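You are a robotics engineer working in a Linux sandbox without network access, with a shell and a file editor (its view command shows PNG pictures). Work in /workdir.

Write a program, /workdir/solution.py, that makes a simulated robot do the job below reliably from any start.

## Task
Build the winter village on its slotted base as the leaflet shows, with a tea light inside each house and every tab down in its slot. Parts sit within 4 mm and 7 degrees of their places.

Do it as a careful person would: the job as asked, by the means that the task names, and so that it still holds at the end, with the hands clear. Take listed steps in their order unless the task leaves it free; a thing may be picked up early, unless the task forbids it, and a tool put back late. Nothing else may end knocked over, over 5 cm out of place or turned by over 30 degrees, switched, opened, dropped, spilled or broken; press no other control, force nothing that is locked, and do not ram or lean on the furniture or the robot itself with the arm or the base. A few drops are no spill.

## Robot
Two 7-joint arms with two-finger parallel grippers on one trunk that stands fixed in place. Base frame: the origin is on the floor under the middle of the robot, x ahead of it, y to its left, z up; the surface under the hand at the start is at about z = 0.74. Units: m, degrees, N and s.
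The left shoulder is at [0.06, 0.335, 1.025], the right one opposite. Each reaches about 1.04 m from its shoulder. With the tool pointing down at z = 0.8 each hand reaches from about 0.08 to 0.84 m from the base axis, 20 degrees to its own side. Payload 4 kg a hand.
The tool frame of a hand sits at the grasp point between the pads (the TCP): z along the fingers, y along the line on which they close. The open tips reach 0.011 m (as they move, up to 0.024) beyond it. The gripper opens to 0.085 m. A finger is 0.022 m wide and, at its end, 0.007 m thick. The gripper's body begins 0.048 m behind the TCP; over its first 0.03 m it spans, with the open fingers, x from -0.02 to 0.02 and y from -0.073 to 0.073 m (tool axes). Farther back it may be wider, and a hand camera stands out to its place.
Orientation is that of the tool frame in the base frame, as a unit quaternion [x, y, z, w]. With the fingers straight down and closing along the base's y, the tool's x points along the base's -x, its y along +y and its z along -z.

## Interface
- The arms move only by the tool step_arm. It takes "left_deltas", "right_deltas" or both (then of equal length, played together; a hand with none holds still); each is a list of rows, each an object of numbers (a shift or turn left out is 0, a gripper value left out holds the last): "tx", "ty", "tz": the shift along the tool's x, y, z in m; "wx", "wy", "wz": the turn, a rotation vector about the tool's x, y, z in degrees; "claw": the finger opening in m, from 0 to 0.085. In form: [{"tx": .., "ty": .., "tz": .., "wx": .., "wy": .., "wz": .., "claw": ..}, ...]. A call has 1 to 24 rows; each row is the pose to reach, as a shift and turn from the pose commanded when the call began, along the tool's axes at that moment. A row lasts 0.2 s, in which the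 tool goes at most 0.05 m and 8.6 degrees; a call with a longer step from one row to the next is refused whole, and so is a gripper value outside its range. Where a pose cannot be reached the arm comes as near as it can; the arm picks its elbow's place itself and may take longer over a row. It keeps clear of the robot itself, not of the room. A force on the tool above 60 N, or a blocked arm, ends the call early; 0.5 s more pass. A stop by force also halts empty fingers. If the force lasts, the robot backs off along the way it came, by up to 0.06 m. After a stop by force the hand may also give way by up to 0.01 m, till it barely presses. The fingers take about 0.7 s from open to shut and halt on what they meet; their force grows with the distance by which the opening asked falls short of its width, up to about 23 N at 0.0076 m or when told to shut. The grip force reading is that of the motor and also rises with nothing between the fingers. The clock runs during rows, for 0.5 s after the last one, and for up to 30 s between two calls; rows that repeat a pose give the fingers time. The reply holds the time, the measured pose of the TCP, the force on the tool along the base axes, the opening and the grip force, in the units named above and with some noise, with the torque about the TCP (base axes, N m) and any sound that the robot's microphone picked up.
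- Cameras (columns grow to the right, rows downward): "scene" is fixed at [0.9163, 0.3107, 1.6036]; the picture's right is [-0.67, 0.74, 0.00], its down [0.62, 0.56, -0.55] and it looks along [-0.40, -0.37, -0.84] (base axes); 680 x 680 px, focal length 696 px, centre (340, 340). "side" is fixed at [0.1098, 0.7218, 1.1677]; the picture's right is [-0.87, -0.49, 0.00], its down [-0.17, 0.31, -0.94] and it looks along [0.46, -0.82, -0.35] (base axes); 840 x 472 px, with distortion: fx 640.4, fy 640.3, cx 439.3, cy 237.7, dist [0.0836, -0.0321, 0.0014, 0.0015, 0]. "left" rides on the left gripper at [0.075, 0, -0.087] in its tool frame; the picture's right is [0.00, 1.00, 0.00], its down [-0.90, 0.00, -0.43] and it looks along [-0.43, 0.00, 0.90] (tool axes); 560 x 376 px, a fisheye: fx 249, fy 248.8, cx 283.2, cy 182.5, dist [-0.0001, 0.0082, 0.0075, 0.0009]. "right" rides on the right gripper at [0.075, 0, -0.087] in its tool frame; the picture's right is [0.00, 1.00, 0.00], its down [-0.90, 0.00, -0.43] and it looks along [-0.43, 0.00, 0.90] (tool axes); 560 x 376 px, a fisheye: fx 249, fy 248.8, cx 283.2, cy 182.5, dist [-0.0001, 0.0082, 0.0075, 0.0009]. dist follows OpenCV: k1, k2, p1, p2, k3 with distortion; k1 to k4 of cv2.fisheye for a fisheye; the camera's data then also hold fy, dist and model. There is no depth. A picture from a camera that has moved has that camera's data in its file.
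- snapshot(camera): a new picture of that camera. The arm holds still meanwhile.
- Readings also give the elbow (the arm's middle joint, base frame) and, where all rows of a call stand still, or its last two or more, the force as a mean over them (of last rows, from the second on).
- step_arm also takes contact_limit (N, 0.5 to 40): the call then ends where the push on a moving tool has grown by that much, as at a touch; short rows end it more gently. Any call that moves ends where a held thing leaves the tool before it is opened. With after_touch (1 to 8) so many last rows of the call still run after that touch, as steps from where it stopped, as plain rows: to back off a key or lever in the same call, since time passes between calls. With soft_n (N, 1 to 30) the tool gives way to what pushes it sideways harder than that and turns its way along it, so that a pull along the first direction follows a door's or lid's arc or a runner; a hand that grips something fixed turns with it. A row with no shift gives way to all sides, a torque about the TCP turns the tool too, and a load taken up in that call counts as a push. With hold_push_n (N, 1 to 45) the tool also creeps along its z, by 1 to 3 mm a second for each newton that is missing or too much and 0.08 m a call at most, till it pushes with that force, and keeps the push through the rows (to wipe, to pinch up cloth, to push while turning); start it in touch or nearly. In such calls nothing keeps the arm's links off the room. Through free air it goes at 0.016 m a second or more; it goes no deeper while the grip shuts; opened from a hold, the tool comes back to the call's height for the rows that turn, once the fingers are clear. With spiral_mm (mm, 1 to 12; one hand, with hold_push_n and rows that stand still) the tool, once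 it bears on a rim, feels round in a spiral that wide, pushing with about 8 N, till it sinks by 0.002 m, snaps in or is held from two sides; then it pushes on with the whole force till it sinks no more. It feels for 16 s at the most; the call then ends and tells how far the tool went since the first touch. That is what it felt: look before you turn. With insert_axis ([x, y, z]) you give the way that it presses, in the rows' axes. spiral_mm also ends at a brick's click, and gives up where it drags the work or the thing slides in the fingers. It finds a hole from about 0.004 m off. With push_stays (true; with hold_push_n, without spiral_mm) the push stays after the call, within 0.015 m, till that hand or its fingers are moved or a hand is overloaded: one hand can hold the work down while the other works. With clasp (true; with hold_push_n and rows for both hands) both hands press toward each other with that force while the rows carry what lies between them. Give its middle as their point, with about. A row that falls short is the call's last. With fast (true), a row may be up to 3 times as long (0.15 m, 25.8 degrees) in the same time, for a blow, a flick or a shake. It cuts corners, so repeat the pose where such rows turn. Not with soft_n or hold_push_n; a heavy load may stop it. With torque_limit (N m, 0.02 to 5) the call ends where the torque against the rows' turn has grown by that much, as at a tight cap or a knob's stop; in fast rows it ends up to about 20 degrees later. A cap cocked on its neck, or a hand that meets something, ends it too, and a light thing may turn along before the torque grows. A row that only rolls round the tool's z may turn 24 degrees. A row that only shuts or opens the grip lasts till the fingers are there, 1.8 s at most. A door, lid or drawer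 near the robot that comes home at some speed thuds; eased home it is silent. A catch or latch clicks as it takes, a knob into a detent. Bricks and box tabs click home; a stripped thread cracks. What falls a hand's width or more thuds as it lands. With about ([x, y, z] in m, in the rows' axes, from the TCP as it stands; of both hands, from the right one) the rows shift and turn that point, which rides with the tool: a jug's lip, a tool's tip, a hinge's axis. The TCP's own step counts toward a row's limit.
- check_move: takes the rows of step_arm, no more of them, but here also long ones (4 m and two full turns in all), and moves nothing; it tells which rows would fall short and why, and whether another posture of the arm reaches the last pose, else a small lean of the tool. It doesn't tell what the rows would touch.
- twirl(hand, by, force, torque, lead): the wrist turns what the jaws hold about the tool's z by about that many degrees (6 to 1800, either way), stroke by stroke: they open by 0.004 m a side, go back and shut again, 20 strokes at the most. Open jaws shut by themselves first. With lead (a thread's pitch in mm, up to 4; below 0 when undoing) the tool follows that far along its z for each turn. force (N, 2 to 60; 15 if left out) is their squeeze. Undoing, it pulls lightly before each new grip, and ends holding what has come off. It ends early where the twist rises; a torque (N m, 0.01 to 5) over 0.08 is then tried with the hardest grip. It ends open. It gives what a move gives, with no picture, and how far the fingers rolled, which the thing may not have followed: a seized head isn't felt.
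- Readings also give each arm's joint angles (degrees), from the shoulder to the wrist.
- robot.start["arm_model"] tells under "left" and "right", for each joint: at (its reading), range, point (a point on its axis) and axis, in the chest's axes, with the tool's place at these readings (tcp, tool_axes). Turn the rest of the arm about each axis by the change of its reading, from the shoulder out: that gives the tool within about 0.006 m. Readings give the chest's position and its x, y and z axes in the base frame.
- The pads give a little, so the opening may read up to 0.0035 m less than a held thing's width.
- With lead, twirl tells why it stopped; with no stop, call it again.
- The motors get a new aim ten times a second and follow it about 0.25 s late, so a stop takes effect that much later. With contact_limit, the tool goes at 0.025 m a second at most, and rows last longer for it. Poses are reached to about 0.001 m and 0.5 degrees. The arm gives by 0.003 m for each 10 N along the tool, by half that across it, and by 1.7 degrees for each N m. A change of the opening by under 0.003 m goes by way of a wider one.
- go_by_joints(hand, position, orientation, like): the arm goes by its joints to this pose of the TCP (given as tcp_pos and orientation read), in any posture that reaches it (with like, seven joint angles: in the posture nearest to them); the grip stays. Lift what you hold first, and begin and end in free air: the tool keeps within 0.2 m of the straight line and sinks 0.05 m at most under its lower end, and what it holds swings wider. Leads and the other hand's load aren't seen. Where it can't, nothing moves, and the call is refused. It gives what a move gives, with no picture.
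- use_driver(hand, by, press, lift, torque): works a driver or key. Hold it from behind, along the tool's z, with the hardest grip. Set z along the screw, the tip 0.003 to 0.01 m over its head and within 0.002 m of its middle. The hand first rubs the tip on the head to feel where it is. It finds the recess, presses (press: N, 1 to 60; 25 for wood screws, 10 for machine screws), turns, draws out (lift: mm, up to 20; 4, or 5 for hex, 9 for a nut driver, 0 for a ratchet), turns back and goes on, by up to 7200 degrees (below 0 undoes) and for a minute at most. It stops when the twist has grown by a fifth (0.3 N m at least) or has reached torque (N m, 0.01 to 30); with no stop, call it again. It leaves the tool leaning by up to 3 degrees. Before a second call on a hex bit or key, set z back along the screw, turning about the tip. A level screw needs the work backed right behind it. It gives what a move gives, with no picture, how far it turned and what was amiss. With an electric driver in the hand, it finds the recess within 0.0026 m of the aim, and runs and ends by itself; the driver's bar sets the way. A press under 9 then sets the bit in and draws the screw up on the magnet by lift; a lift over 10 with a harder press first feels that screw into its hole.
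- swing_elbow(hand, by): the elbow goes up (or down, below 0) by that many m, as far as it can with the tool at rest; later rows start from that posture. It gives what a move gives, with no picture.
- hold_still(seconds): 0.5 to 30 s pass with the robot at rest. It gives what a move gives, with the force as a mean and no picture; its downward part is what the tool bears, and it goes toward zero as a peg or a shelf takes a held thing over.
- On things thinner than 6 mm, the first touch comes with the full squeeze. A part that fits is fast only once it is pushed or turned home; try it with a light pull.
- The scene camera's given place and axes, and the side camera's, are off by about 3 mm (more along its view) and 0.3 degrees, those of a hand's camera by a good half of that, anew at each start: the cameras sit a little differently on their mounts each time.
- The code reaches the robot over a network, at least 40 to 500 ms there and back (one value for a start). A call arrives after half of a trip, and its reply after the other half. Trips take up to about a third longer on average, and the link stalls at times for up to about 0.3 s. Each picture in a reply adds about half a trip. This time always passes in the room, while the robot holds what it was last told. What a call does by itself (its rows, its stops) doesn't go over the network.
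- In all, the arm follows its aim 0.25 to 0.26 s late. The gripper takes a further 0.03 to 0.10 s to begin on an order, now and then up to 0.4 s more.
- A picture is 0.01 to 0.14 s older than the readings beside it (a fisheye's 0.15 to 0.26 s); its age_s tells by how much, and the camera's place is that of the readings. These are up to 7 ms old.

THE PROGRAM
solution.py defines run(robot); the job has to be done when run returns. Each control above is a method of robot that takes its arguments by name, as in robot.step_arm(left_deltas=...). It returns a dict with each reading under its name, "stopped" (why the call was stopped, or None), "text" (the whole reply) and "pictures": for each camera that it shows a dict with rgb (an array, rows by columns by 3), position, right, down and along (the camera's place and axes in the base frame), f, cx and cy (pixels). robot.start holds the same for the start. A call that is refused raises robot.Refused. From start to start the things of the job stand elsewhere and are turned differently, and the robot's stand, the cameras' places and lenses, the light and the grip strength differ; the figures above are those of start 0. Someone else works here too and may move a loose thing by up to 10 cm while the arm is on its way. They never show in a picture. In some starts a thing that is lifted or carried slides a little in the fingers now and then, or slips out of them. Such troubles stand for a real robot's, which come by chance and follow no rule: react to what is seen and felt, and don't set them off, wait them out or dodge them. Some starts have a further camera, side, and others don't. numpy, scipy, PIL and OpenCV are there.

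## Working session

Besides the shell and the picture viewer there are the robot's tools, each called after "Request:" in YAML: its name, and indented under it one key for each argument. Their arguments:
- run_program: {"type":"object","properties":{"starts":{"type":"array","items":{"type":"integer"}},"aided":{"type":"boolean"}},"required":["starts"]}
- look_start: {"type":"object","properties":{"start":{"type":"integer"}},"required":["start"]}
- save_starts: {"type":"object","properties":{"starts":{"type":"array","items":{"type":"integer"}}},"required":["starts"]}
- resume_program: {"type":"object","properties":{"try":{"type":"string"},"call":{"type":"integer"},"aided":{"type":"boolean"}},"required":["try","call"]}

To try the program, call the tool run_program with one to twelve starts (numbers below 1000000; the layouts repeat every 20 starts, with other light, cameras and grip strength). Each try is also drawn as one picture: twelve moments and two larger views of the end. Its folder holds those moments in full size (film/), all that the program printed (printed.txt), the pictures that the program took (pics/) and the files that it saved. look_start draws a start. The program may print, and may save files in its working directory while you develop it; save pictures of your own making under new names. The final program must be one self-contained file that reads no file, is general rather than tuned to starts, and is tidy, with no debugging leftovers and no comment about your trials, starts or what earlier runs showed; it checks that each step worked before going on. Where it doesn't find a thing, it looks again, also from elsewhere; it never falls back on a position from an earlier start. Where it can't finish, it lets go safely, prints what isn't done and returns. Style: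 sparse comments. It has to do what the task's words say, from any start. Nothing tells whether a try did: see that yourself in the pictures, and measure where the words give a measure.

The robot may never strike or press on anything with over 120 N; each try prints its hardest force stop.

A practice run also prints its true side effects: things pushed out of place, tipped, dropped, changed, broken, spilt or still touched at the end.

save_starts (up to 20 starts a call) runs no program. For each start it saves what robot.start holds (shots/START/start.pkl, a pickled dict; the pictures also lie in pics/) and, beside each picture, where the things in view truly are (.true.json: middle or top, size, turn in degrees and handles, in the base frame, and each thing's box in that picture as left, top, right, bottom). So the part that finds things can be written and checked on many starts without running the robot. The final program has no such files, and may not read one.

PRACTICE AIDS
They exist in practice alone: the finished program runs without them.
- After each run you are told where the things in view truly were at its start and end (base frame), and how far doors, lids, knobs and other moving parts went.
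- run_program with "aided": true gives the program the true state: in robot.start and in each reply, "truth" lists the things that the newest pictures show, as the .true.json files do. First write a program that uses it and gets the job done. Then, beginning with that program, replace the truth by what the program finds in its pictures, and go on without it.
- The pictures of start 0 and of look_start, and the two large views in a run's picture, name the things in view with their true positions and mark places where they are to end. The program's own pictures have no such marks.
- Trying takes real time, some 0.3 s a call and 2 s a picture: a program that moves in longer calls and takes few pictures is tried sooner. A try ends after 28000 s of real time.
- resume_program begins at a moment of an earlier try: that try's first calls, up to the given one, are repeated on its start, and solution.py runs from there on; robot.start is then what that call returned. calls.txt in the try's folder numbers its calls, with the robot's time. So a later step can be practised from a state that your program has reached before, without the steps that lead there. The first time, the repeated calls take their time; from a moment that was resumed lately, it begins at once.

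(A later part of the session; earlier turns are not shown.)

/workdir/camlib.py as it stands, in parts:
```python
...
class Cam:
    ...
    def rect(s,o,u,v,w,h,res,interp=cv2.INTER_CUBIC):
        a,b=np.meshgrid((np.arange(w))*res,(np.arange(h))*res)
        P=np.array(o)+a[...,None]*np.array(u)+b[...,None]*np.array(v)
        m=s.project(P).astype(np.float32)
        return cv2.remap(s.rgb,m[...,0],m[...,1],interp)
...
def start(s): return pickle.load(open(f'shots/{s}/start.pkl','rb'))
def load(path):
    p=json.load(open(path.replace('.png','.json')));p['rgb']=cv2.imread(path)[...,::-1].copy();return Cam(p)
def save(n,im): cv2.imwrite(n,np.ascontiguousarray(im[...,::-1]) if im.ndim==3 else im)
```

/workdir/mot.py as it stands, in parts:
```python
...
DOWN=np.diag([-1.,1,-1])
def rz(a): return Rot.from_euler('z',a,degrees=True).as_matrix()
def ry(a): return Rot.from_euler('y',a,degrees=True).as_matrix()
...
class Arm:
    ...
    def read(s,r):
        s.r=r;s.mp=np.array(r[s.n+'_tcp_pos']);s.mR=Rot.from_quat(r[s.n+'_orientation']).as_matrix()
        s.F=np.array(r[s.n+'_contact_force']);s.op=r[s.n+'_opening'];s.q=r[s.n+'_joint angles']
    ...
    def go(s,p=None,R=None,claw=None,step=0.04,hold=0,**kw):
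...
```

View /workdir/v/a.png

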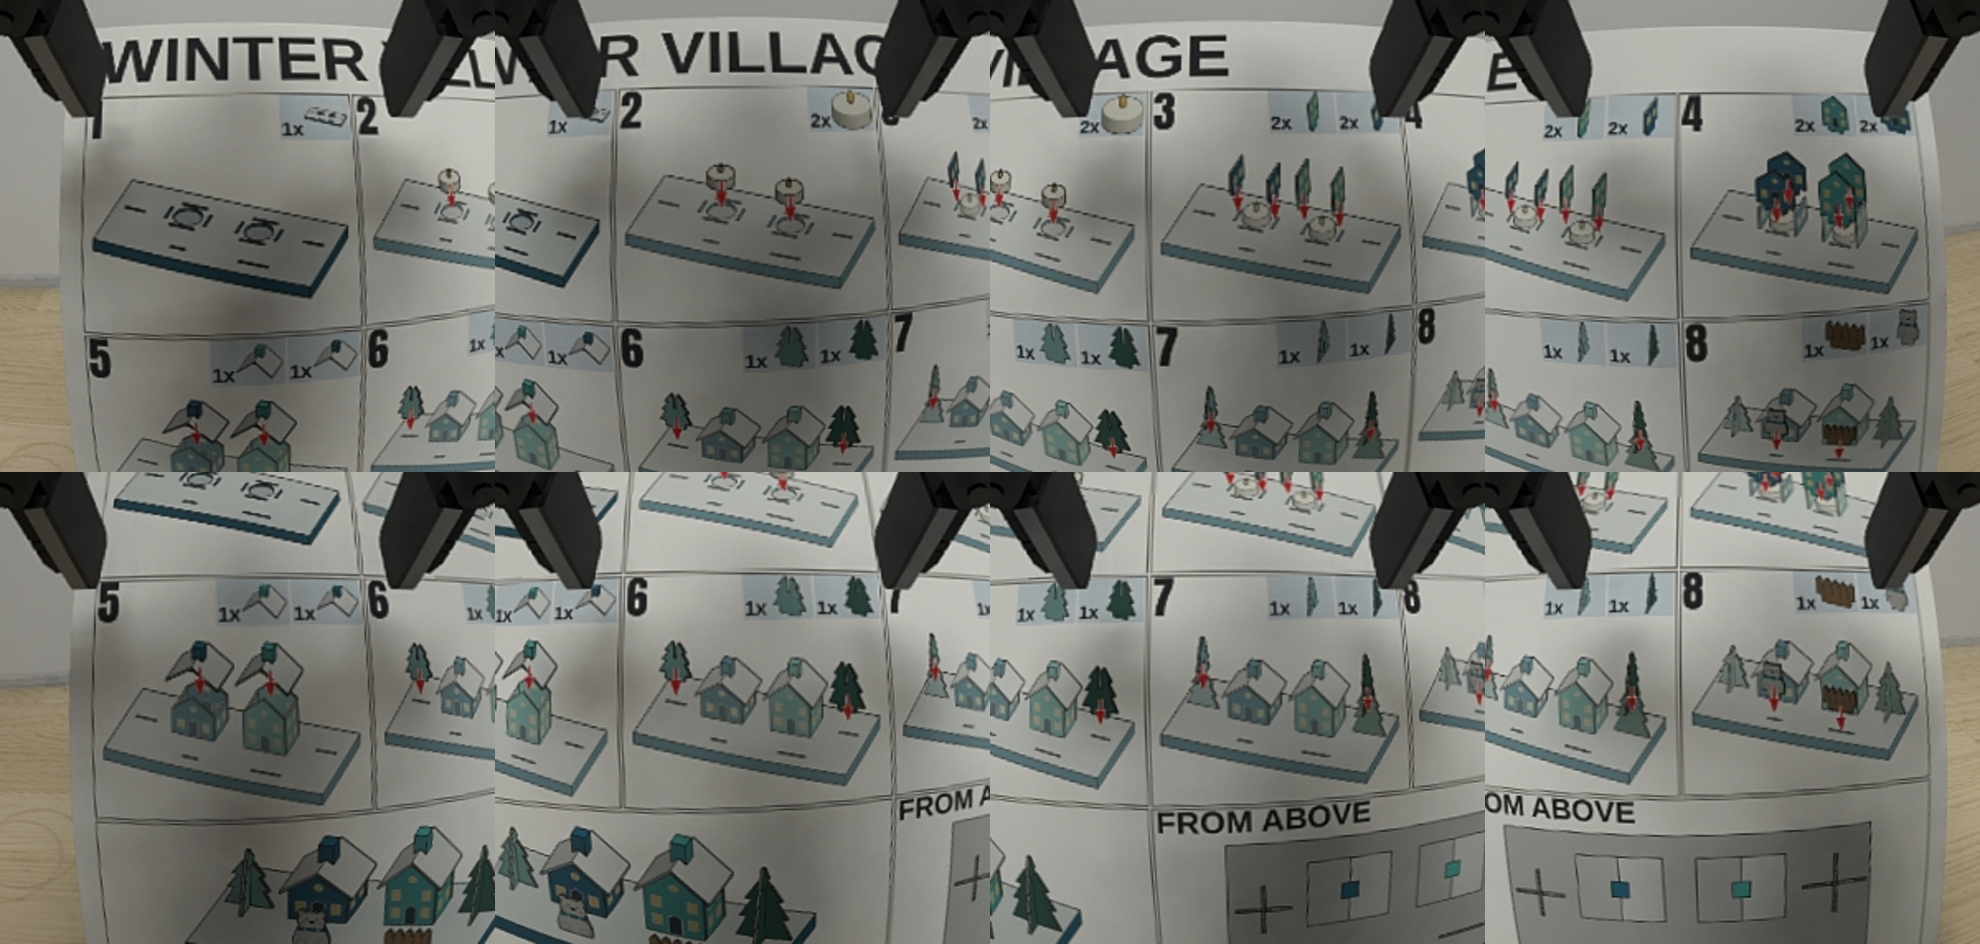

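View /workdir/v/b.png

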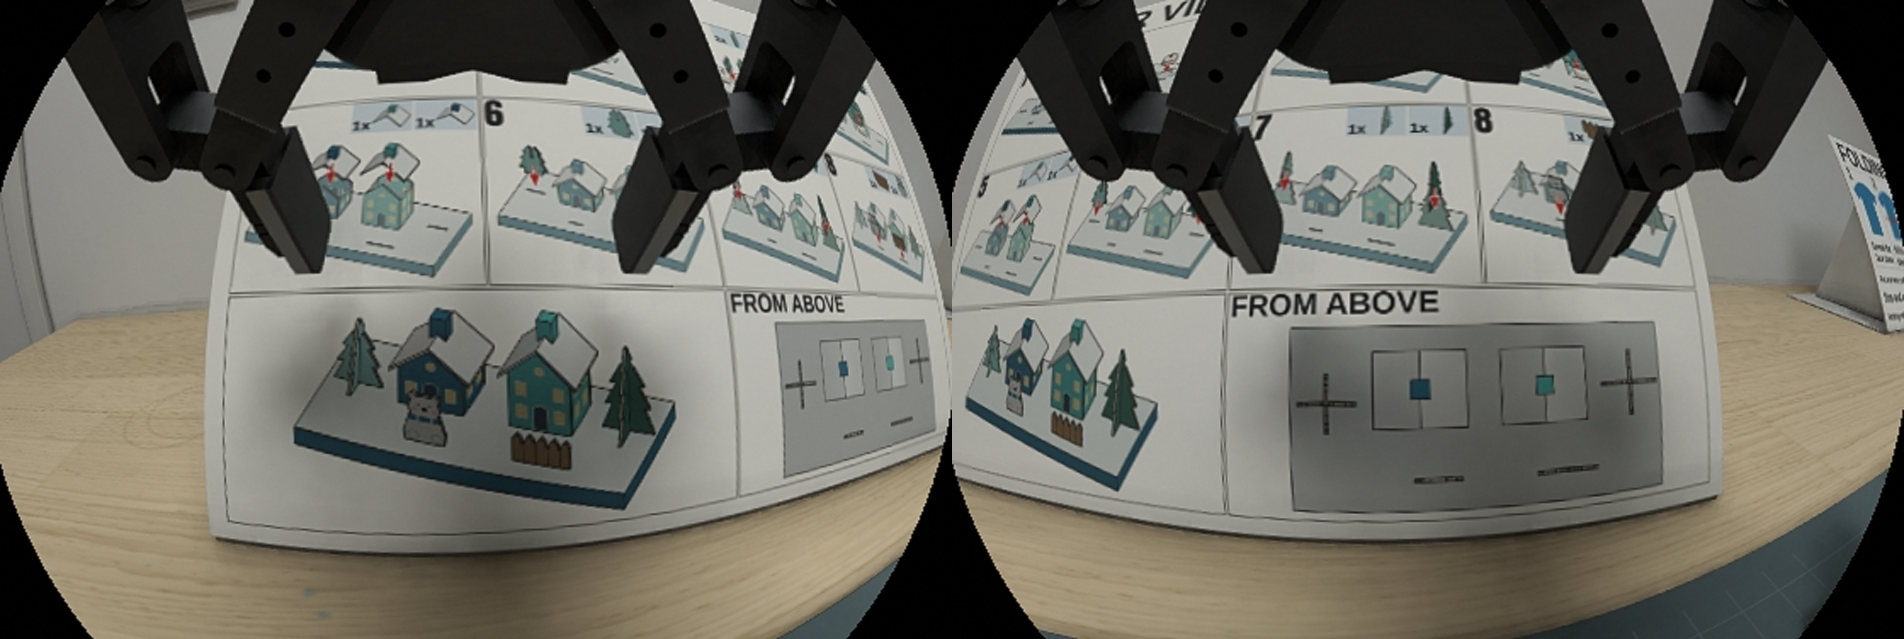

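```bash
cd /workdir; python3 -c "
import cv2,glob,numpy as np
f=sorted(glob.glob('runs/002_start0/pics/*left.png'))
f=f[-5:]
im=[cv2.resize(cv2.imread(x),None,fx=1.7,fy=1.7,interpolation=cv2.INTER_CUBIC) for x in f]
cv2.imwrite('v/a.png',np.vstack([np.hstack(im[:2]),np.hstack(im[3:5])]))
"; cat runs/002_start0/pics/029_left.json
```

```text
{"position": [0.5045, 0.0015, 0.9865], "right": [0.0003, 1.0, -0.0011], "down": [0.9026, 0.0002, 0.4306], "along": [0.4306, -0.0011, -0.9026], "f": 249.0, "cx": 283.2, "cy": 182.5, "fy": 248.8, "dist": [-0.0001, 0.0082, 0.0075, 0.0009], "model": "fisheye", "age_s": 0.229}
```

View /workdir/v/a.png

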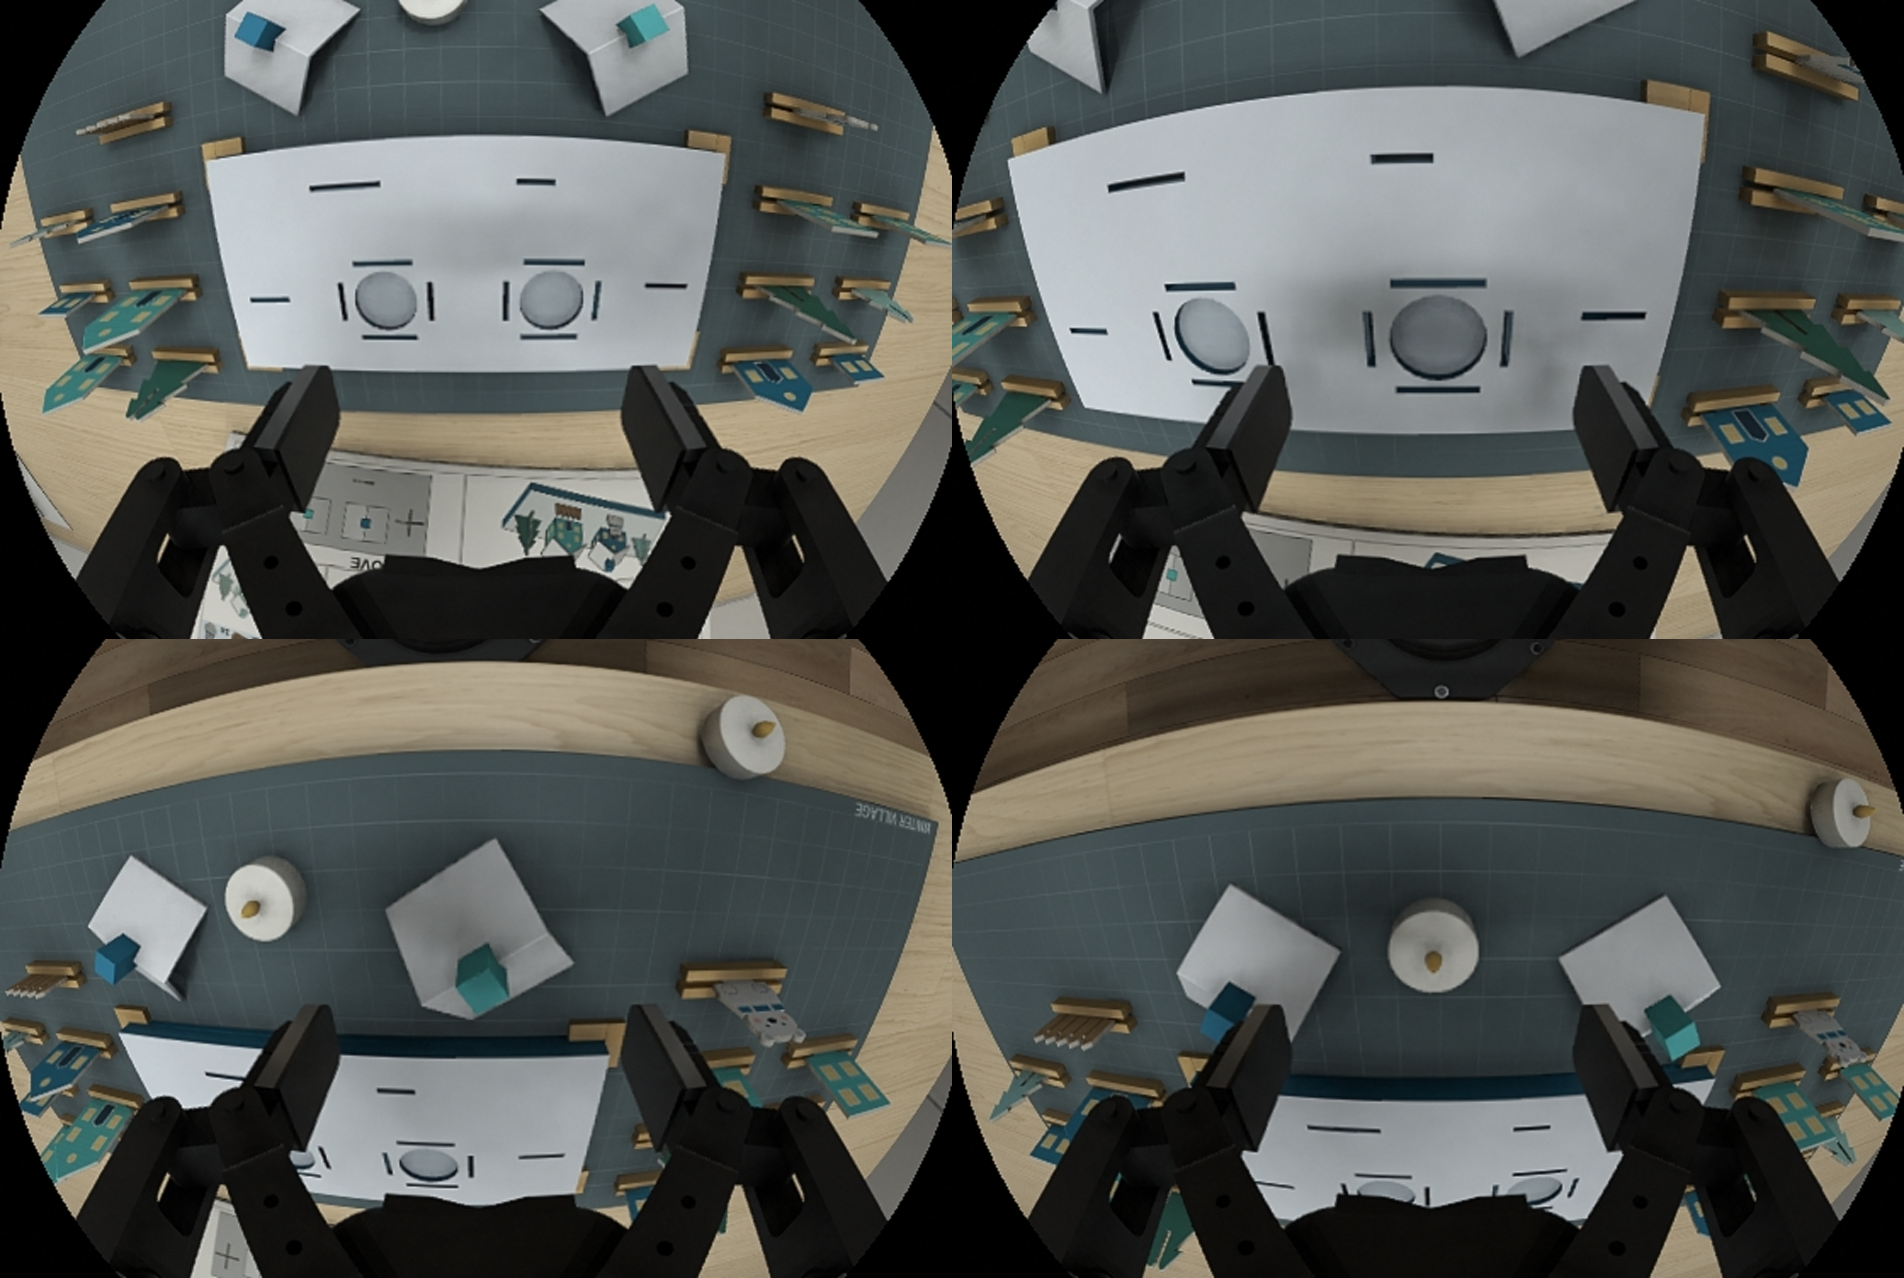

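```bash
cd /workdir; cat mot.py > solution.py; cat >> solution.py <<'E'
def run(robot):
    L=Arm(robot,'left');R=Arm(robot,'right')
    log=open('log.txt','w')
    def e(A,t):
        print(t,A.r['clock'],'cmd',np.round((A.p-T)*1e3,1),'pos',np.round((A.mp-T)*1e3,1),np.round(Rot.from_matrix(A.mR@A.R.T).as_rotvec(degrees=True),2),A.q if t=='go' else '',file=log)
    for T,Y in (([0.5,0.2,0.9],0),([0.45,0.3,0.92],90),([0.5,0.1,0.9],90)):
        T=np.array(T);L.go(T,rz(Y)@DOWN);e(L,'go')
        L.read(robot.hold_still(seconds=1));e(L,'hold')
        L.go(hold=2);e(L,'same')
        for k in range(4):
            L.go(L.p+T-L.mp);e(L,'corr')
        for k in range(5):
            L.go(L.p+[0.0003,0,0]);e(L,'x+.3')
        for k in range(3):
            L.go(L.p+[0,0,-0.003]);e(L,'z-3')
        for k in range(2):
            L.go(L.p+[0,0,-0.01],step=0.002,contact_limit=4);e(L,'z-10')
    log.close()
E
python3 -c "
from camlib import *
cs=[load(f'runs/002_start0/pics/0{k}_left.png') for k in (29,31,34,36,38)]
for z in np.arange(0.762,0.774,0.001):
    im=[c.rect([0.52,-0.02,z],[0,1,0],[1,0,0],180,230,0.0005).mean(2).astype(np.float32) for c in cs[:3]]
    print(round(z,3),[np.round(cv2.phaseCorrelate(im[0],i)[0],2)*0.5 for i in im[1:]])
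save('v/a.png',cs[0].rect([0.48,-0.17,0.768],[0,1,0],[1,0,0],1600,1000,0.0002))
"
```

```text
0.762 [array([-0.46 ,  0.715]), array([2.29, 0.1 ])]
0.763 [array([-0.395,  0.21 ]), array([ 0.67, -0.55])]
0.764 [array([-0.3 ,  0.13]), array([ 0.815, -0.225])]
0.765 [array([-0.21 ,  0.055]), array([ 0.685, -0.175])]
0.766 [array([-0.095, -0.04 ]), array([ 0.33, -0.13])]
0.767 [array([ 0.055, -0.135]), array([-0.17 , -0.305])]
0.768 [array([ 0.205, -0.205]), array([-0.725, -0.415])]
0.769 [array([ 0.45, -0.29]), array([-1.325, -0.49 ])]
0.77 [array([ 0.545, -0.405]), array([-1.85, -0.61])]
0.771 [array([ 0.67, -0.52]), array([-2.555, -0.705])]
0.772 [array([ 0.89, -0.61]), array([-2.955, -0.955])]
0.773 [array([ 1.085, -1.305]), array([-3.49, -1.39])]
0.774 [array([ 1.2  , -1.435]), array([-4.045, -1.51 ])]
```

Request:
run_program:
  starts: [4]

```text
start 4: the program ran to its end; ended at 72 s after 51 calls; force stops 0; side effects: none; picture: runs/003_start4/film.png
truly, at the start (base frame, m): blue gable wall middle [0.561, 0.26, 0.783], turned -90.0 degrees; blue side wall middle [0.501, -0.28, 0.772], turned -90.0 degrees; blue gable wall middle [0.442, -0.18, 0.783], turned -90.0 degrees; blue side wall middle [0.561, 0.36, 0.772], turned -90.0 degrees; blue chimney roof middle [0.319, -0.262, 0.771], turned 32.0 degrees; battery tea light middle [0.304, 0.316, 0.764], turned -96.0 degrees; teal gable wall middle [0.502, -0.18, 0.794], turned -90.0 degrees; teal side wall middle [0.441, 0.26, 0.781], turned -90.0 degrees; teal gable wall middle [0.562, -0.28, 0.794], turned -90.0 degrees; teal side wall middle [0.441, 0.36, 0.781], turned -90.0 degrees; teal chimney roof middle [0.356, 0.064, 0.774], turned 102.0 degrees; battery tea light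 middle [0.283, 0.082, 0.764], turned -107.0 degrees; tall fir foot middle [0.562, -0.18, 0.788], turned -90.0 degrees; tall fir crown middle [0.5, 0.26, 0.792], turned -90.0 degrees; short fir foot middle [0.501, 0.36, 0.778], turned -90.0 degrees; short fir crown middle [0.44, -0.28, 0.78], turned -90.0 degrees
truly, at the end (base frame, m): blue gable wall middle [0.561, 0.26, 0.783], turned -90.0 degrees; blue side wall middle [0.501, -0.28, 0.772], turned -90.0 degrees; blue gable wall middle [0.442, -0.18, 0.783], turned -90.0 degrees; blue side wall middle [0.561, 0.36, 0.772], turned -90.0 degrees; blue chimney roof middle [0.319, -0.262, 0.771], turned 32.0 degrees; battery tea light middle [0.304, 0.316, 0.764], turned -96.0 degrees; teal gable wall middle [0.502, -0.18, 0.794], turned -90.0 degrees; teal side wall middle [0.441, 0.26, 0.781], turned -90.0 degrees; teal gable wall middle [0.562, -0.28, 0.794], turned -90.0 degrees; teal side wall middle [0.441, 0.36, 0.781], turned -90.0 degrees; teal chimney roof middle [0.356, 0.064, 0.774], turned 102.0 degrees; battery tea light middle [0.283, 0.082, 0.764], turned -107.0 degrees; tall fir foot middle [0.562, -0.18, 0.788], turned -90.0 degrees; tall fir crown middle [0.5, 0.26, 0.792], turned -90.0 degrees; short fir foot middle [0.501, 0.36, 0.778], turned -90.0 degrees; short fir crown middle [0.44, -0.28, 0.78], turned -90.0 degrees
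```

```bash
cd /workdir; cat runs/*start4/log.txt
```

```text
go 1.4 cmd [0. 0. 0.] pos [-0.8 -0.1 -0.9] [0. 0. 0.] [-13.3, 37.8, -47.6, 95.7, 31.3, 60.7, 135.8]
hold 3.2 cmd [0. 0. 0.] pos [-1.1 -0.1 -1. ] [0. 0. 0.] 
same 4.8 cmd [0. 0. 0.] pos [-1.1 -0.1 -0.9] [0. 0. 0.] 
corr 5.9 cmd [1.1 0.1 0.9] pos [ 0.4 -0.5 -0.1] [0. 0. 0.] 
corr 7.0 cmd [0.7 0.6 1. ] pos [ 0.4 -0.4 -0.1] [0. 0. 0.] 
corr 8.2 cmd [0.3 1.  1.1] pos [-0.4  0.4  0.8] [0. 0. 0.] 
corr 9.3 cmd [0.7 0.6 0.3] pos [-0.1  0.5 -0.2] [0. 0. 0.] 
x+.3 10.5 cmd [1.  0.6 0.3] pos [-0.1  0.4  0. ] [0. 0. 0.] 
x+.3 11.7 cmd [1.3 0.6 0.3] pos [-0.1  0.4  0. ] [0. 0. 0.] 
x+.3 12.8 cmd [1.6 0.6 0.3] pos [1.2 0.5 0.2] [0. 0. 0.] 
x+.3 13.9 cmd [1.9 0.6 0.3] pos [1.2 0.5 0.3] [0. 0. 0.] 
x+.3 15.1 cmd [2.2 0.6 0.3] pos [1.9 1.3 0.2] [0.   0.   0.11] 
z-3 16.3 cmd [ 2.2  0.6 -2.7] pos [ 2.3  0.9 -2.1] [0. 0. 0.] 
z-3 17.4 cmd [ 2.2  0.6 -5.7] pos [ 2.3  1.1 -5.5] [0. 0. 0.] 
z-3 18.5 cmd [ 2.2  0.6 -8.7] pos [ 2.9  0.3 -8.7] [0. 0. 0.] 
z-10 20.6 cmd [  2.2   0.6 -18.7] pos [  3.    0.2 -19. ] [0. 0. 0.] 
z-10 22.8 cmd [  2.2   0.6 -28.7] pos [  2.6   0.8 -28.8] [0. 0. 0.] 
go 26.2 cmd [0. 0. 0.] pos [ 0.3  0.7 -0.3] [-0.   -0.16  0.32] [-16.0, 22.1, -26.8, 107.3, 12.2, 53.1, 73.2]
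hold 28.1 cmd [0. 0. 0.] pos [ 0.6  0.3 -0.3] [-0.   -0.16  0.16] 
same 29.6 cmd [0. 0. 0.] pos [ 0.6  0.3 -0.3] [-0.   -0.16  0.16] 
corr 30.9 cmd [-0.6 -0.3  0.3] pos [-0.4 -0.6  0.5] [-0.   -0.16  0.16] 
corr 32.1 cmd [-0.2  0.3 -0.2] pos [ 0.2  0.3 -0.6] [-0.   -0.16  0.16] 
corr 33.2 cmd [-0.4 -0.   0.4] pos [0.5 0.2 0.6] [-0.   -0.16  0.16] 
corr 34.4 cmd [-0.9 -0.2 -0.2] pos [-0.5 -0.6 -0.6] [-0.   -0.16  0.16] 
x+.3 35.5 cmd [-0.6 -0.2 -0.2] pos [-0.3 -0.6 -0.4] [-0.   -0.16  0.16] 
x+.3 36.6 cmd [-0.3 -0.2 -0.2] pos [-0.3 -0.6 -0.4] [-0.   -0.16  0.16] 
x+.3 37.8 cmd [ 0.  -0.2 -0.2] pos [-0.3 -0.6 -0.4] [-0.   -0.16  0.16] 
x+.3 38.9 cmd [ 0.3 -0.2 -0.2] pos [ 0.5  0.3 -0.4] [-0.   -0.16  0.16] 
x+.3 40.1 cmd [ 0.6 -0.2 -0.2] pos [ 0.8 -0.8 -0.6] [-0.   -0.16  0.16] 
z-3 41.2 cmd [ 0.6 -0.2 -3.2] pos [ 0.8 -0.9 -3.8] [-0.   -0.16  0.16] 
z-3 42.5 cmd [ 0.6 -0.2 -6.2] pos [ 1.1 -0.7 -6.6] [-0.   -0.16  0.16] 
z-3 43.6 cmd [ 0.6 -0.2 -9.2] pos [  1.1  -0.7 -10. ] [-0.   -0.16  0.16] 
z-10 45.7 cmd [  0.6  -0.2 -19.2] pos [  0.6  -1.  -19.2] [-0.   -0.16  0.16] 
z-10 47.9 cmd [  0.6  -0.2 -29.2] pos [  0.3  -1.  -30.2] [-0.   -0.16  0.16] 
go 50.2 cmd [0. 0. 0.] pos [ 0.5 -1.3  0.1] [ 0.08 -0.24  0.16] [12.5, 35.8, -24.5, 88.2, 16.6, 59.4, 48.5]
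hold 52.2 cmd [0. 0. 0.] pos [ 0.5 -0.7  0.3] [-0.   -0.16  0.16] 
same 53.8 cmd [0. 0. 0.] pos [ 0.5 -0.7  0.3] [-0.   -0.16  0.16] 
corr 54.9 cmd [-0.5  0.7 -0.3] pos [ 0.5 -0.7  0.3] [-0.   -0.16  0.16] 
corr 56.0 cmd [-1.   1.4 -0.6] pos [0.  0.1 0.2] [-0.   -0.16  0.16] 
corr 57.0 cmd [-1.   1.3 -0.8] pos [-1.   1.  -0.8] [-0.   -0.16  0.16] 
corr 58.2 cmd [0.  0.3 0. ] pos [ 0.3 -0.5 -0.5] [-0.   -0.16  0.16] 
x+.3 59.3 cmd [0.3 0.3 0. ] pos [ 0.3 -0.4 -0.6] [-0.   -0.16  0.16] 
x+.3 60.5 cmd [0.6 0.3 0. ] pos [ 0.3 -0.4 -0.6] [-0.   -0.16  0.16] 
x+.3 61.6 cmd [0.9 0.3 0. ] pos [ 1.1  0.6 -0.3] [-0.   -0.16  0.16] 
x+.3 62.7 cmd [1.2 0.3 0. ] pos [ 1.   0.5 -0.4] [-0.   -0.16  0.16] 
x+.3 63.9 cmd [1.5 0.3 0. ] pos [ 1.7 -0.5 -1.3] [-0.   -0.16  0.16] 
z-3 65.1 cmd [ 1.5  0.3 -3. ] pos [ 1.6 -0.4 -3.4] [-0.   -0.16  0.16] 
z-3 66.2 cmd [ 1.5  0.3 -6. ] pos [ 1.4 -0.6 -6.9] [-0.   -0.16  0.16] 
z-3 67.3 cmd [ 1.5  0.3 -9. ] pos [ 1.6 -0.8 -8.9] [-0.   -0.16  0.16] 
z-10 69.5 cmd [  1.5   0.3 -19. ] pos [  2.    0.3 -19.6] [-0.   -0.16  0.16] 
z-10 71.7 cmd [  1.5   0.3 -29. ] pos [  1.4  -1.  -29.6] [-0.   -0.16  0.16] 
```

View /workdir/v/a.png

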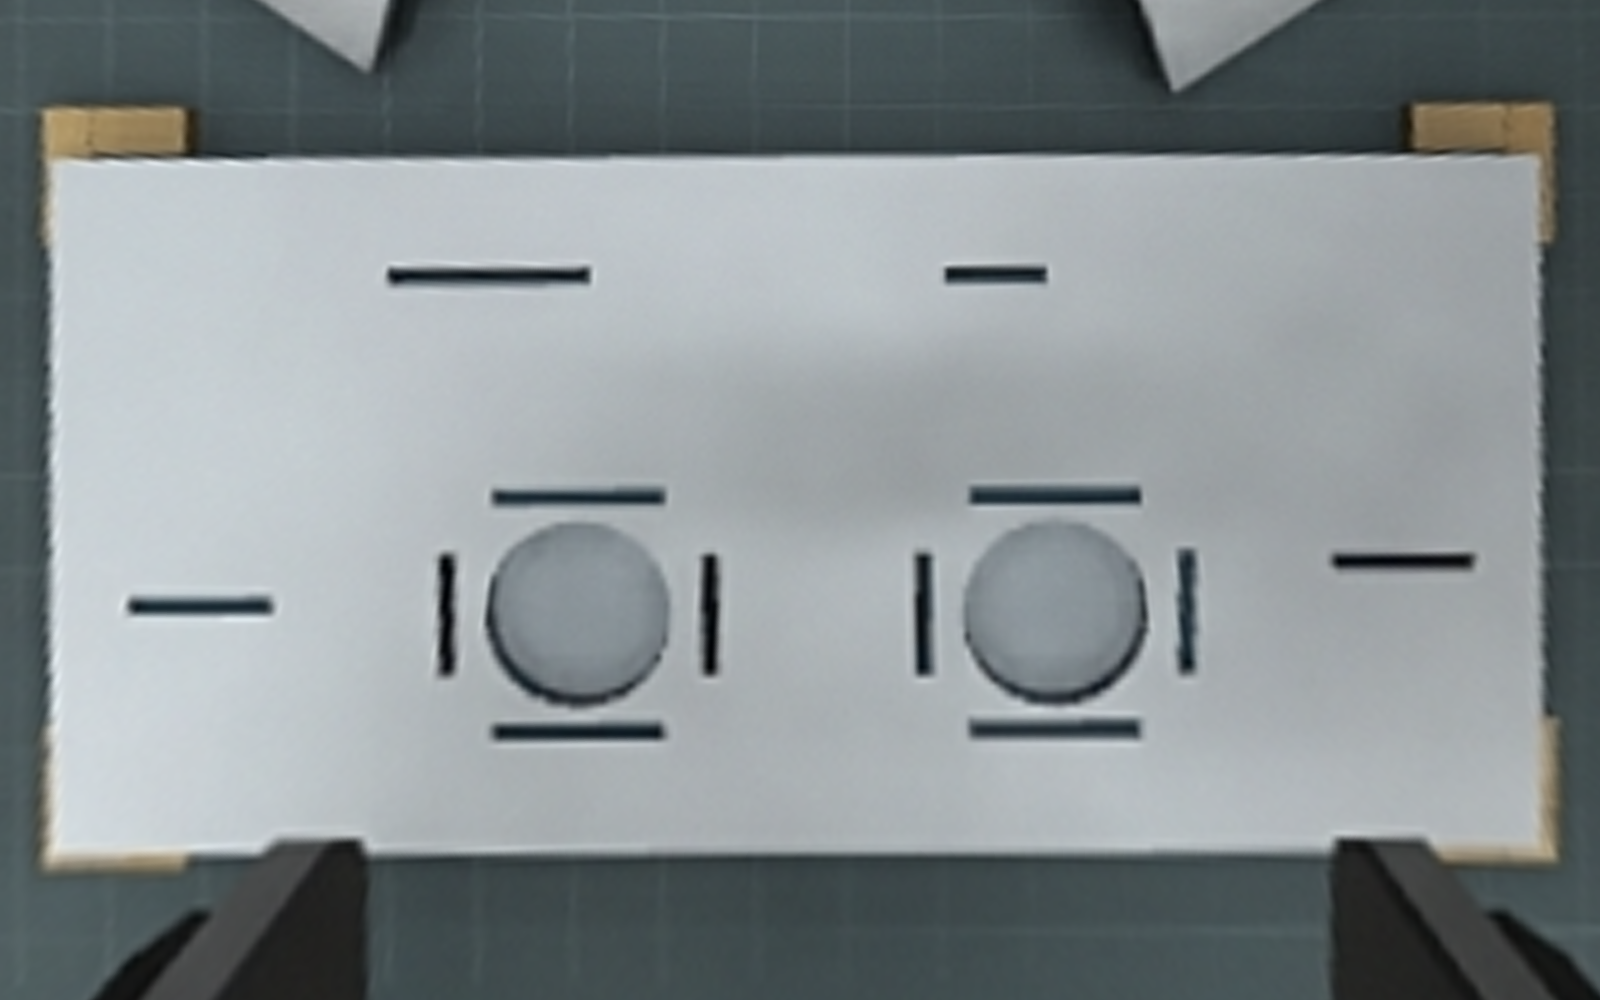

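```bash
cd /workdir; python3 -c "
from camlib import *
for s in range(20):
    d=start(s)
    print(s,[(round(float(np.percentile(np.abs(cv2.Laplacian(d['pictures'][c]['rgb'].mean(2),cv2.CV_64F)),99.5))),d['pictures'][c]['rgb'][50:200,150:400].mean((0,1)).round().tolist()) for c in ('left','right')])
"
cat mot.py > solution.py; cat >> solution.py <<'E'
def run(robot):
    L=Arm(robot,'left');R=Arm(robot,'right')
    t=[x for x in robot.start['truth'] if x['name']=='tall fir crown'][0]['centre']
    K=np.array([round(t[0],2)-0.02,round(t[1],2)-0.22,0])
    log=open('log.txt','w');pics={}
    def e(A,t):
        print(t,A.r['clock'],'err',np.round((A.mp-A.p)*1e3,1),A.F,A.op,A.r[A.n+'_gripper_force'],A.r['stopped'],[k for k in A.r if 'sound' in k],file=log)
    def turn(A,a,b):
        for y in np.linspace(a,b,int(abs(b-a)/90)+1)[1:]: A.go(R=rz(y)@DOWN)
    jobs={'left':[('bear',-.1,.22,.80),('tside',-.04,.22,.814),('tcrown',.02,.22,.836),('bgable',.08,.22,.819),('sfoot',.02,.32,.809),('bside',.08,.32,.796)],
      'right':[('fence',-.1,-.22,.785),('tgable',.02,-.22,.841),('tfoot',.08,-.22,.828),('scrown',-.04,-.32,.812)]}
    for H,V,sg in ((L,R,1),(R,L,-1)):
        show=K+[-0.03,sg*0.15,0.99]
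        H.go(K+[0,sg*0.22,0.99]);V.go(K+[0,-sg*0.22,0.99])
        vy=90 if sg>0 else 270
        turn(V,0,vy)
        Rt=rz(vy)@ry(-50)@DOWN
        c=show+[0,-sg*0.175,-0.02]
        V.go(c-Rt@[0.075,0,-0.087],Rt);e(V,'viewer')
        for n,x,y,top in jobs[H.n]:
            p=K+[x,y,top+0.024-0.014]
            H.go([p[0],p[1],0.99],rz(90)@DOWN,claw=0.02);H.go(p+[0,0,0.03]);H.go(p,step=0.01);e(H,n+' down')
            H.go(claw=0.0);e(H,n+' grip');g=H.r
            H.go(p+[0,0,0.02],step=0.01);H.go([p[0],p[1],0.99]);e(H,'lift')
            H.go(show,DOWN,hold=2);e(H,'show')
            pics[n]=(H.n,g,H.r,robot.snapshot(camera=V.n),robot.snapshot(camera=H.n))
            H.go([p[0],p[1],0.99],rz(90)@DOWN);H.go(p+[0,0,0.02]);H.go(p,contact_limit=5,step=0.004);e(H,'back');print(H.mp-p,file=log)
            H.go(claw=0.02);H.go([p[0],p[1],0.99],rz(90)@DOWN)
        H.go(R=DOWN)
        V.go(K+[0,-sg*0.22,0.99],rz(vy)@DOWN);turn(V,vy,0)
    log.close();pickle.dump(pics,open('parts.pkl','wb'))
E
```

```text
0 [(138, [119.0, 123.0, 116.0]), (39, [114.0, 113.0, 107.0])]
1 [(58, [101.0, 97.0, 85.0]), (73, [143.0, 136.0, 118.0])]
2 [(61, [99.0, 107.0, 105.0]), (54, [113.0, 119.0, 110.0])]
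3 [(66, [131.0, 131.0, 122.0]), (79, [153.0, 147.0, 130.0])]
4 [(65, [92.0, 89.0, 83.0]), (76, [126.0, 120.0, 105.0])]
5 [(37, [118.0, 125.0, 122.0]), (113, [117.0, 120.0, 109.0])]
6 [(134, [134.0, 139.0, 136.0]), (179, [129.0, 125.0, 112.0])]
7 [(85, [170.0, 168.0, 159.0]), (97, [112.0, 107.0, 91.0])]
8 [(210, [148.0, 154.0, 151.0]), (188, [124.0, 128.0, 123.0])]
9 [(74, [133.0, 140.0, 140.0]), (99, [126.0, 119.0, 105.0])]
10 [(62, [139.0, 135.0, 127.0]), (76, [130.0, 119.0, 103.0])]
11 [(60, [126.0, 133.0, 135.0]), (72, [134.0, 136.0, 131.0])]
12 [(134, [137.0, 139.0, 136.0]), (98, [105.0, 105.0, 91.0])]
13 [(175, [136.0, 134.0, 124.0]), (56, [141.0, 138.0, 122.0])]
14 [(108, [123.0, 133.0, 145.0]), (195, [128.0, 127.0, 120.0])]
15 [(64, [116.0, 121.0, 120.0]), (47, [154.0, 151.0, 137.0])]
16 [(133, [101.0, 108.0, 111.0]), (39, [122.0, 126.0, 121.0])]
17 [(77, [114.0, 118.0, 116.0]), (45, [116.0, 120.0, 117.0])]
18 [(78, [132.0, 139.0, 134.0]), (135, [135.0, 129.0, 114.0])]
19 [(193, [127.0, 126.0, 121.0]), (103, [119.0, 117.0, 111.0])]
```

Request:
run_program:
  starts: [6]
  aided: true

```text
start 6: the program ran to its end; ended at 250 s after 158 calls; force stops 1, the hardest at 60 N; side effects: none; picture: runs/004_start6/film.png
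truly, at the start (base frame, m): blue gable wall middle [0.561, 0.31, 0.783], turned -90.0 degrees; blue side wall middle [0.501, -0.23, 0.772], turned -90.0 degrees; blue gable wall middle [0.441, -0.13, 0.783], turned -90.0 degrees; blue side wall middle [0.561, 0.41, 0.772], turned -90.0 degrees; blue chimney roof middle [0.353, 0.035, 0.771], turned -43.0 degrees; battery tea light middle [0.36, 0.224, 0.764], turned 121.0 degrees; teal gable wall middle [0.502, -0.13, 0.794], turned -90.0 degrees; teal side wall middle [0.441, 0.31, 0.781], turned -90.0 degrees; teal gable wall middle [0.562, -0.23, 0.794], turned -90.0 degrees; teal side wall middle [0.441, 0.41, 0.781], turned -90.0 degrees; teal chimney roof middle [0.284, 0.207, 0.774], turned 103.0 degrees; battery tea light middle [0.26, 0.022, 0.76], turned -144.0 degrees; tall fir foot middle [0.562, -0.13, 0.788], turned -90.0 degrees; tall fir crown middle [0.5, 0.31, 0.792], turned -90.0 degrees; short fir foot middle [0.501, 0.41, 0.778], turned -90.0 degrees; short fir crown middle [0.44, -0.23, 0.78], turned -90.0 degrees
truly, at the end (base frame, m): blue gable wall middle [0.568, 0.307, 0.786], turned -89.0 degrees; blue side wall middle [0.515, -0.22, 0.777], turned -89.0 degrees; blue gable wall middle [0.422, -0.125, 0.785], turned -89.0 degrees; blue side wall middle [0.565, 0.409, 0.774], turned -89.0 degrees; blue chimney roof middle [0.363, 0.035, 0.785], turned -43.0 degrees; battery tea light middle [0.371, 0.218, 0.777], turned 121.0 degrees; teal gable wall middle [0.511, -0.18, 0.79], turned -94.0 degrees; teal side wall middle [0.449, 0.307, 0.789], turned -89.0 degrees; teal gable wall middle [0.578, -0.22, 0.796], turned -89.0 degrees; teal side wall middle [0.446, 0.365, 0.783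], turned -103.0 degrees; teal chimney roof middle [0.301, 0.198, 0.791], turned 103.0 degrees; battery tea light middle [0.274, 0.008, 0.756], turned 158.0 degrees; tall fir foot middle [0.576, -0.12, 0.79], turned -89.0 degrees; tall fir crown middle [0.508, 0.308, 0.798], turned -89.0 degrees; short fir foot middle [0.506, 0.405, 0.784], turned -89.0 degrees; short fir crown middle [0.482, -0.223, 0.773], turned -89.0 degrees
STOP stopped in row 6 (left hand): the force on the tool changed by as much as was asked; the commanded pose now lies on the row's line, as far along as the tool got
STOP stopped in row 1 (right hand): the force on the tool changed by as much as was asked; the commanded pose now lies on the row's line, as far along as the tool got
STOP stopped in row 1 (right hand): the held thing left the tool; the commanded pose is now the measured one
STOP stopped in row 4 (right hand): the force on the tool changed by as much as was asked; the commanded pose now lies on the row's line, as far along as the tool got
STOP stopped in row 3 (right hand): the force on the tool passed its limit at 60 N (the readings are from after the stop); the commanded pose is now the measured one
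```

```bash
cd /workdir; cat runs/*start6/log.txt; cat runs/*start6/printed.txt; python3 -c "
from camlib import *
import glob
P=pickle.load(open(glob.glob('runs/*start6/parts.pkl')[-1],'rb'))
ims=[]
for n in ('tcrown','tgable'):
    h,g,r,a,b=P[n]
    ims.append(np.hstack([list(a['pictures'].values())[0]['rgb'],list(b['pictures'].values())[0]['rgb']]))
save('v/a.png',cv2.resize(np.vstack(ims),None,fx=1.4,fy=1.4,interpolation=cv2.INTER_CUBIC))
"
```

```text
viewer 7.8 err [51.   0.1 -0.7] [-0.5 -1.1  0.6] 0.0852 0.0 None []
bear down 13.5 err [-0.5  0.3 -0.2] [ 0.   0.1 -0.7] 0.0203 0.1 None []
bear grip 14.5 err [-0.5  0.3 -0.1] [ 1.  -1.5 -0.1] 0.0031 23.5 None []
lift 17.1 err [-0.6 -0.7 -0.4] [-0.7  0.   0.4] 0.0031 23.1 None []
show 20.4 err [ 0.6 -0.1 -0.1] [ 0.4 -0.4  1.9] 0.0031 22.9 None []
back 27.2 err [0. 0. 0.] [ 0.  -0.2  0.8] 0.0031 23.3 stopped in row 6 (left hand): the force on the tool changed by as much as was asked; the commanded pose now lies on the row's line, as far along as the tool got []
[-0.0004 -0.0009  0.0002]
tside down 34.0 err [ 0.2  0.6 -0.2] [-0.1 -0.6  0.2] 0.0202 0.0 None []
tside grip 35.0 err [0.1 0.7 0. ] [0.8 0.  0.3] 0.0026 23.2 None []
lift 37.6 err [0.5 1.4 0.5] [-0.5 -0.5  0. ] 0.0026 22.3 None []
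show 41.0 err [0.5 0.2 0. ] [-0.4  0.5 -1.1] 0.0026 22.9 None []
back 47.3 err [0.4 0.7 0.1] [0.7 0.3 0. ] 0.0026 22.8 None []
[0.0004 0.0007 0.0001]
tcrown down 53.6 err [ 1.   0.7 -0.4] [ 0.2  0.  -0.3] 0.0199 0.0 None []
tcrown grip 54.7 err [ 0.9  0.7 -0.2] [ 0.2  0.  -0.3] 0.0026 23.4 None []
lift 57.6 err [ 1.4  1.5 -0.3] [ 0.5 -0.6  0.3] 0.0026 22.3 None []
show 61.0 err [ 0.6  1.  -0.1] [1.2 0.7 0.4] 0.0026 22.9 None []
back 67.4 err [ 0.2  0.3 -0.3] [-0.4 -0.5  0.6] 0.0026 22.6 None []
[ 0.0002  0.0003 -0.0003]
bgable down 73.8 err [ 0.1  1.2 -1.6] [0.  0.  0.3] 0.0202 0.1 None []
bgable grip 75.0 err [ 0.2  1.2 -0.3] [ 0.2 -0.2  0.4] 0.0026 23.1 None []
lift 77.5 err [ 1.7  0.5 -0.8] [ 0.2 -1.  -1.6] 0.0026 22.5 None []
show 80.8 err [ 1.1  1.  -0.1] [0.5 0.  0. ] 0.0026 22.9 None []
back 87.1 err [ 0.3  0.5 -0.3] [ 0.4 -0.1  2.2] 0.0026 22.8 None []
[ 0.0003  0.0005 -0.0003]
sfoot down 93.9 err [ 0.3  0.9 -0.5] [ 0.8  0.5 -0.1] 0.02 0.0 None []
sfoot grip 95.1 err [ 0.3  0.9 -0.4] [-0.9  0.6  0.7] 0.0031 23.5 None []
lift 97.6 err [0.2 1.  0.5] [ 1.1 -0.2  0.2] 0.0027 22.9 None []
show 101.0 err [ 0.8  0.6 -1. ] [-0.7  0.   0.9] 0.0027 23.4 None []
back 107.6 err [ 0.3  0.8 -0.6] [-0.8  0.   0.6] 0.0027 23.3 None []
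[ 0.0003  0.0008 -0.0006]
bside down 114.0 err [-0.2  0.5 -0.7] [-0.9  0.3  0.3] 0.0198 0.1 None []
bside grip 115.1 err [-0.2  0.6 -0.5] [0.1 0.7 0.3] 0.0029 22.5 None []
lift 117.9 err [-0.1  1.6  0.6] [-0.5  0.  -0.2] 0.0029 23.2 None []
show 121.2 err [ 1.1  0.4 -0.3] [-0.2 -0.2  0.3] 0.0029 22.8 None []
back 127.9 err [ 0.2  0.5 -0.3] [-1.   1.   0.1] 0.0029 22.7 None []
[ 0.0002  0.0005 -0.0003]
viewer 152.0 err [0.4 0.2 0.4] [-0.5 -0.8  0.7] 0.02 0.1 None []
fence down 157.9 err [ 1.1 16.4 -2.1] [ 1.2  0.6 -0.1] 0.0196 0.0 None []
fence grip 158.9 err [ 0.8 16.4 -2. ] [-0.8 -0.3  0.5] 0.0055 26.2 None []
lift 162.4 err [ 0.2 15.7 -2.9] [-0.3  0.4 -0.6] 0.0031 23.5 None []
show 166.5 err [10.9  3.8 -2.2] [0.2 0.3 0. ] 0.0031 23.3 None []
back 172.0 err [0. 0. 0.] [ 0.5 -0.5  4.1] 0.0031 23.5 stopped in row 1 (right hand): the force on the tool changed by as much as was asked; the commanded pose now lies on the row's line, as far along as the tool got []
[0.0004 0.0204 0.0265]
tgable down 178.3 err [-66.6   0.1  -0.3] [ 0.7 -0.8 -0.1] 0.02 0.0 None []
tgable grip 179.3 err [-66.6   0.   -0.3] [-0.4 -0.3  0.1] 0.0001 22.5 None []
lift 181.2 err [-45.3   0.1 -92.8] [0.7 0.8 0.3] 0.0001 22.7 None []
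show 184.6 err [-45.3   0.2 -92.1] [0.3 0.7 0. ] 0.0001 22.2 None []
back 191.0 err [-46.5  -2.8 -32.2] [-0.7  0.1  0.3] 0.0001 22.7 None []
[-0.0465 -0.0028 -0.0322]
tfoot down 196.9 err [-111.4   -0.8  -47.3] [-11.    3.   15.6] 0.0219 6.1 None []
tfoot grip 197.9 err [-114.6   -2.4  -47.2] [-17.7  -1.1  18.3] 0.0032 22.7 None []
lift 200.6 err [-107.3   -2.   -52.7] [ 0.8  0.  -0.3] 0.0029 22.8 None []
show 204.0 err [-105.2    0.2  -54.4] [-0.3  0.9 -0.1] 0.0029 22.9 None []
back 210.8 err [0. 0. 0.] [-0.9 -1.3  0.6] 0.0029 22.8 stopped in row 4 (right hand): the force on the tool changed by as much as was asked; the commanded pose now lies on the row's line, as far along as the tool got []
[-0.1066 -0.0031 -0.0372]
scrown down 219.4 err [-13.4  -0.4  -4.7] [ 0.2  1.2 -0.5] 0.02 0.0 None []
scrown grip 220.6 err [-13.1  -0.3  -4.7] [ 0.1  0.4 -0.2] 0.0002 22.3 None []
lift 223.7 err [-16.    0.7 -55.8] [-0.9  1.1  0.3] 0.0002 22.5 None []
show 227.0 err [-14.2   0.4 -55.6] [-0.2 -0.8  1.3] 0.0002 22.7 None []
back 232.6 err [-16.    2.4 -39.6] [0.9 0.4 0. ] 0.0002 22.5 None []
[-0.016   0.0024 -0.0396]
STOP stopped in row 6 (left hand): the force on the tool changed by as much as was asked; the commanded pose now lies on the row's line, as far along as the tool got
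STOP stopped in row 1 (right hand): the force on the tool changed by as much as was asked; the commanded pose now lies on the row's line, as far along as the tool got
STOP stopped in row 1 (right hand): the held thing left the tool; the commanded pose is now the measured one
STOP stopped in row 4 (right hand): the force on the tool changed by as much as was asked; the commanded pose now lies on the row's line, as far along as the tool got
STOP stopped in row 3 (right hand): the force on the tool passed its limit at 60 N (the readings are from after the stop); the commanded pose is now the measured one
```

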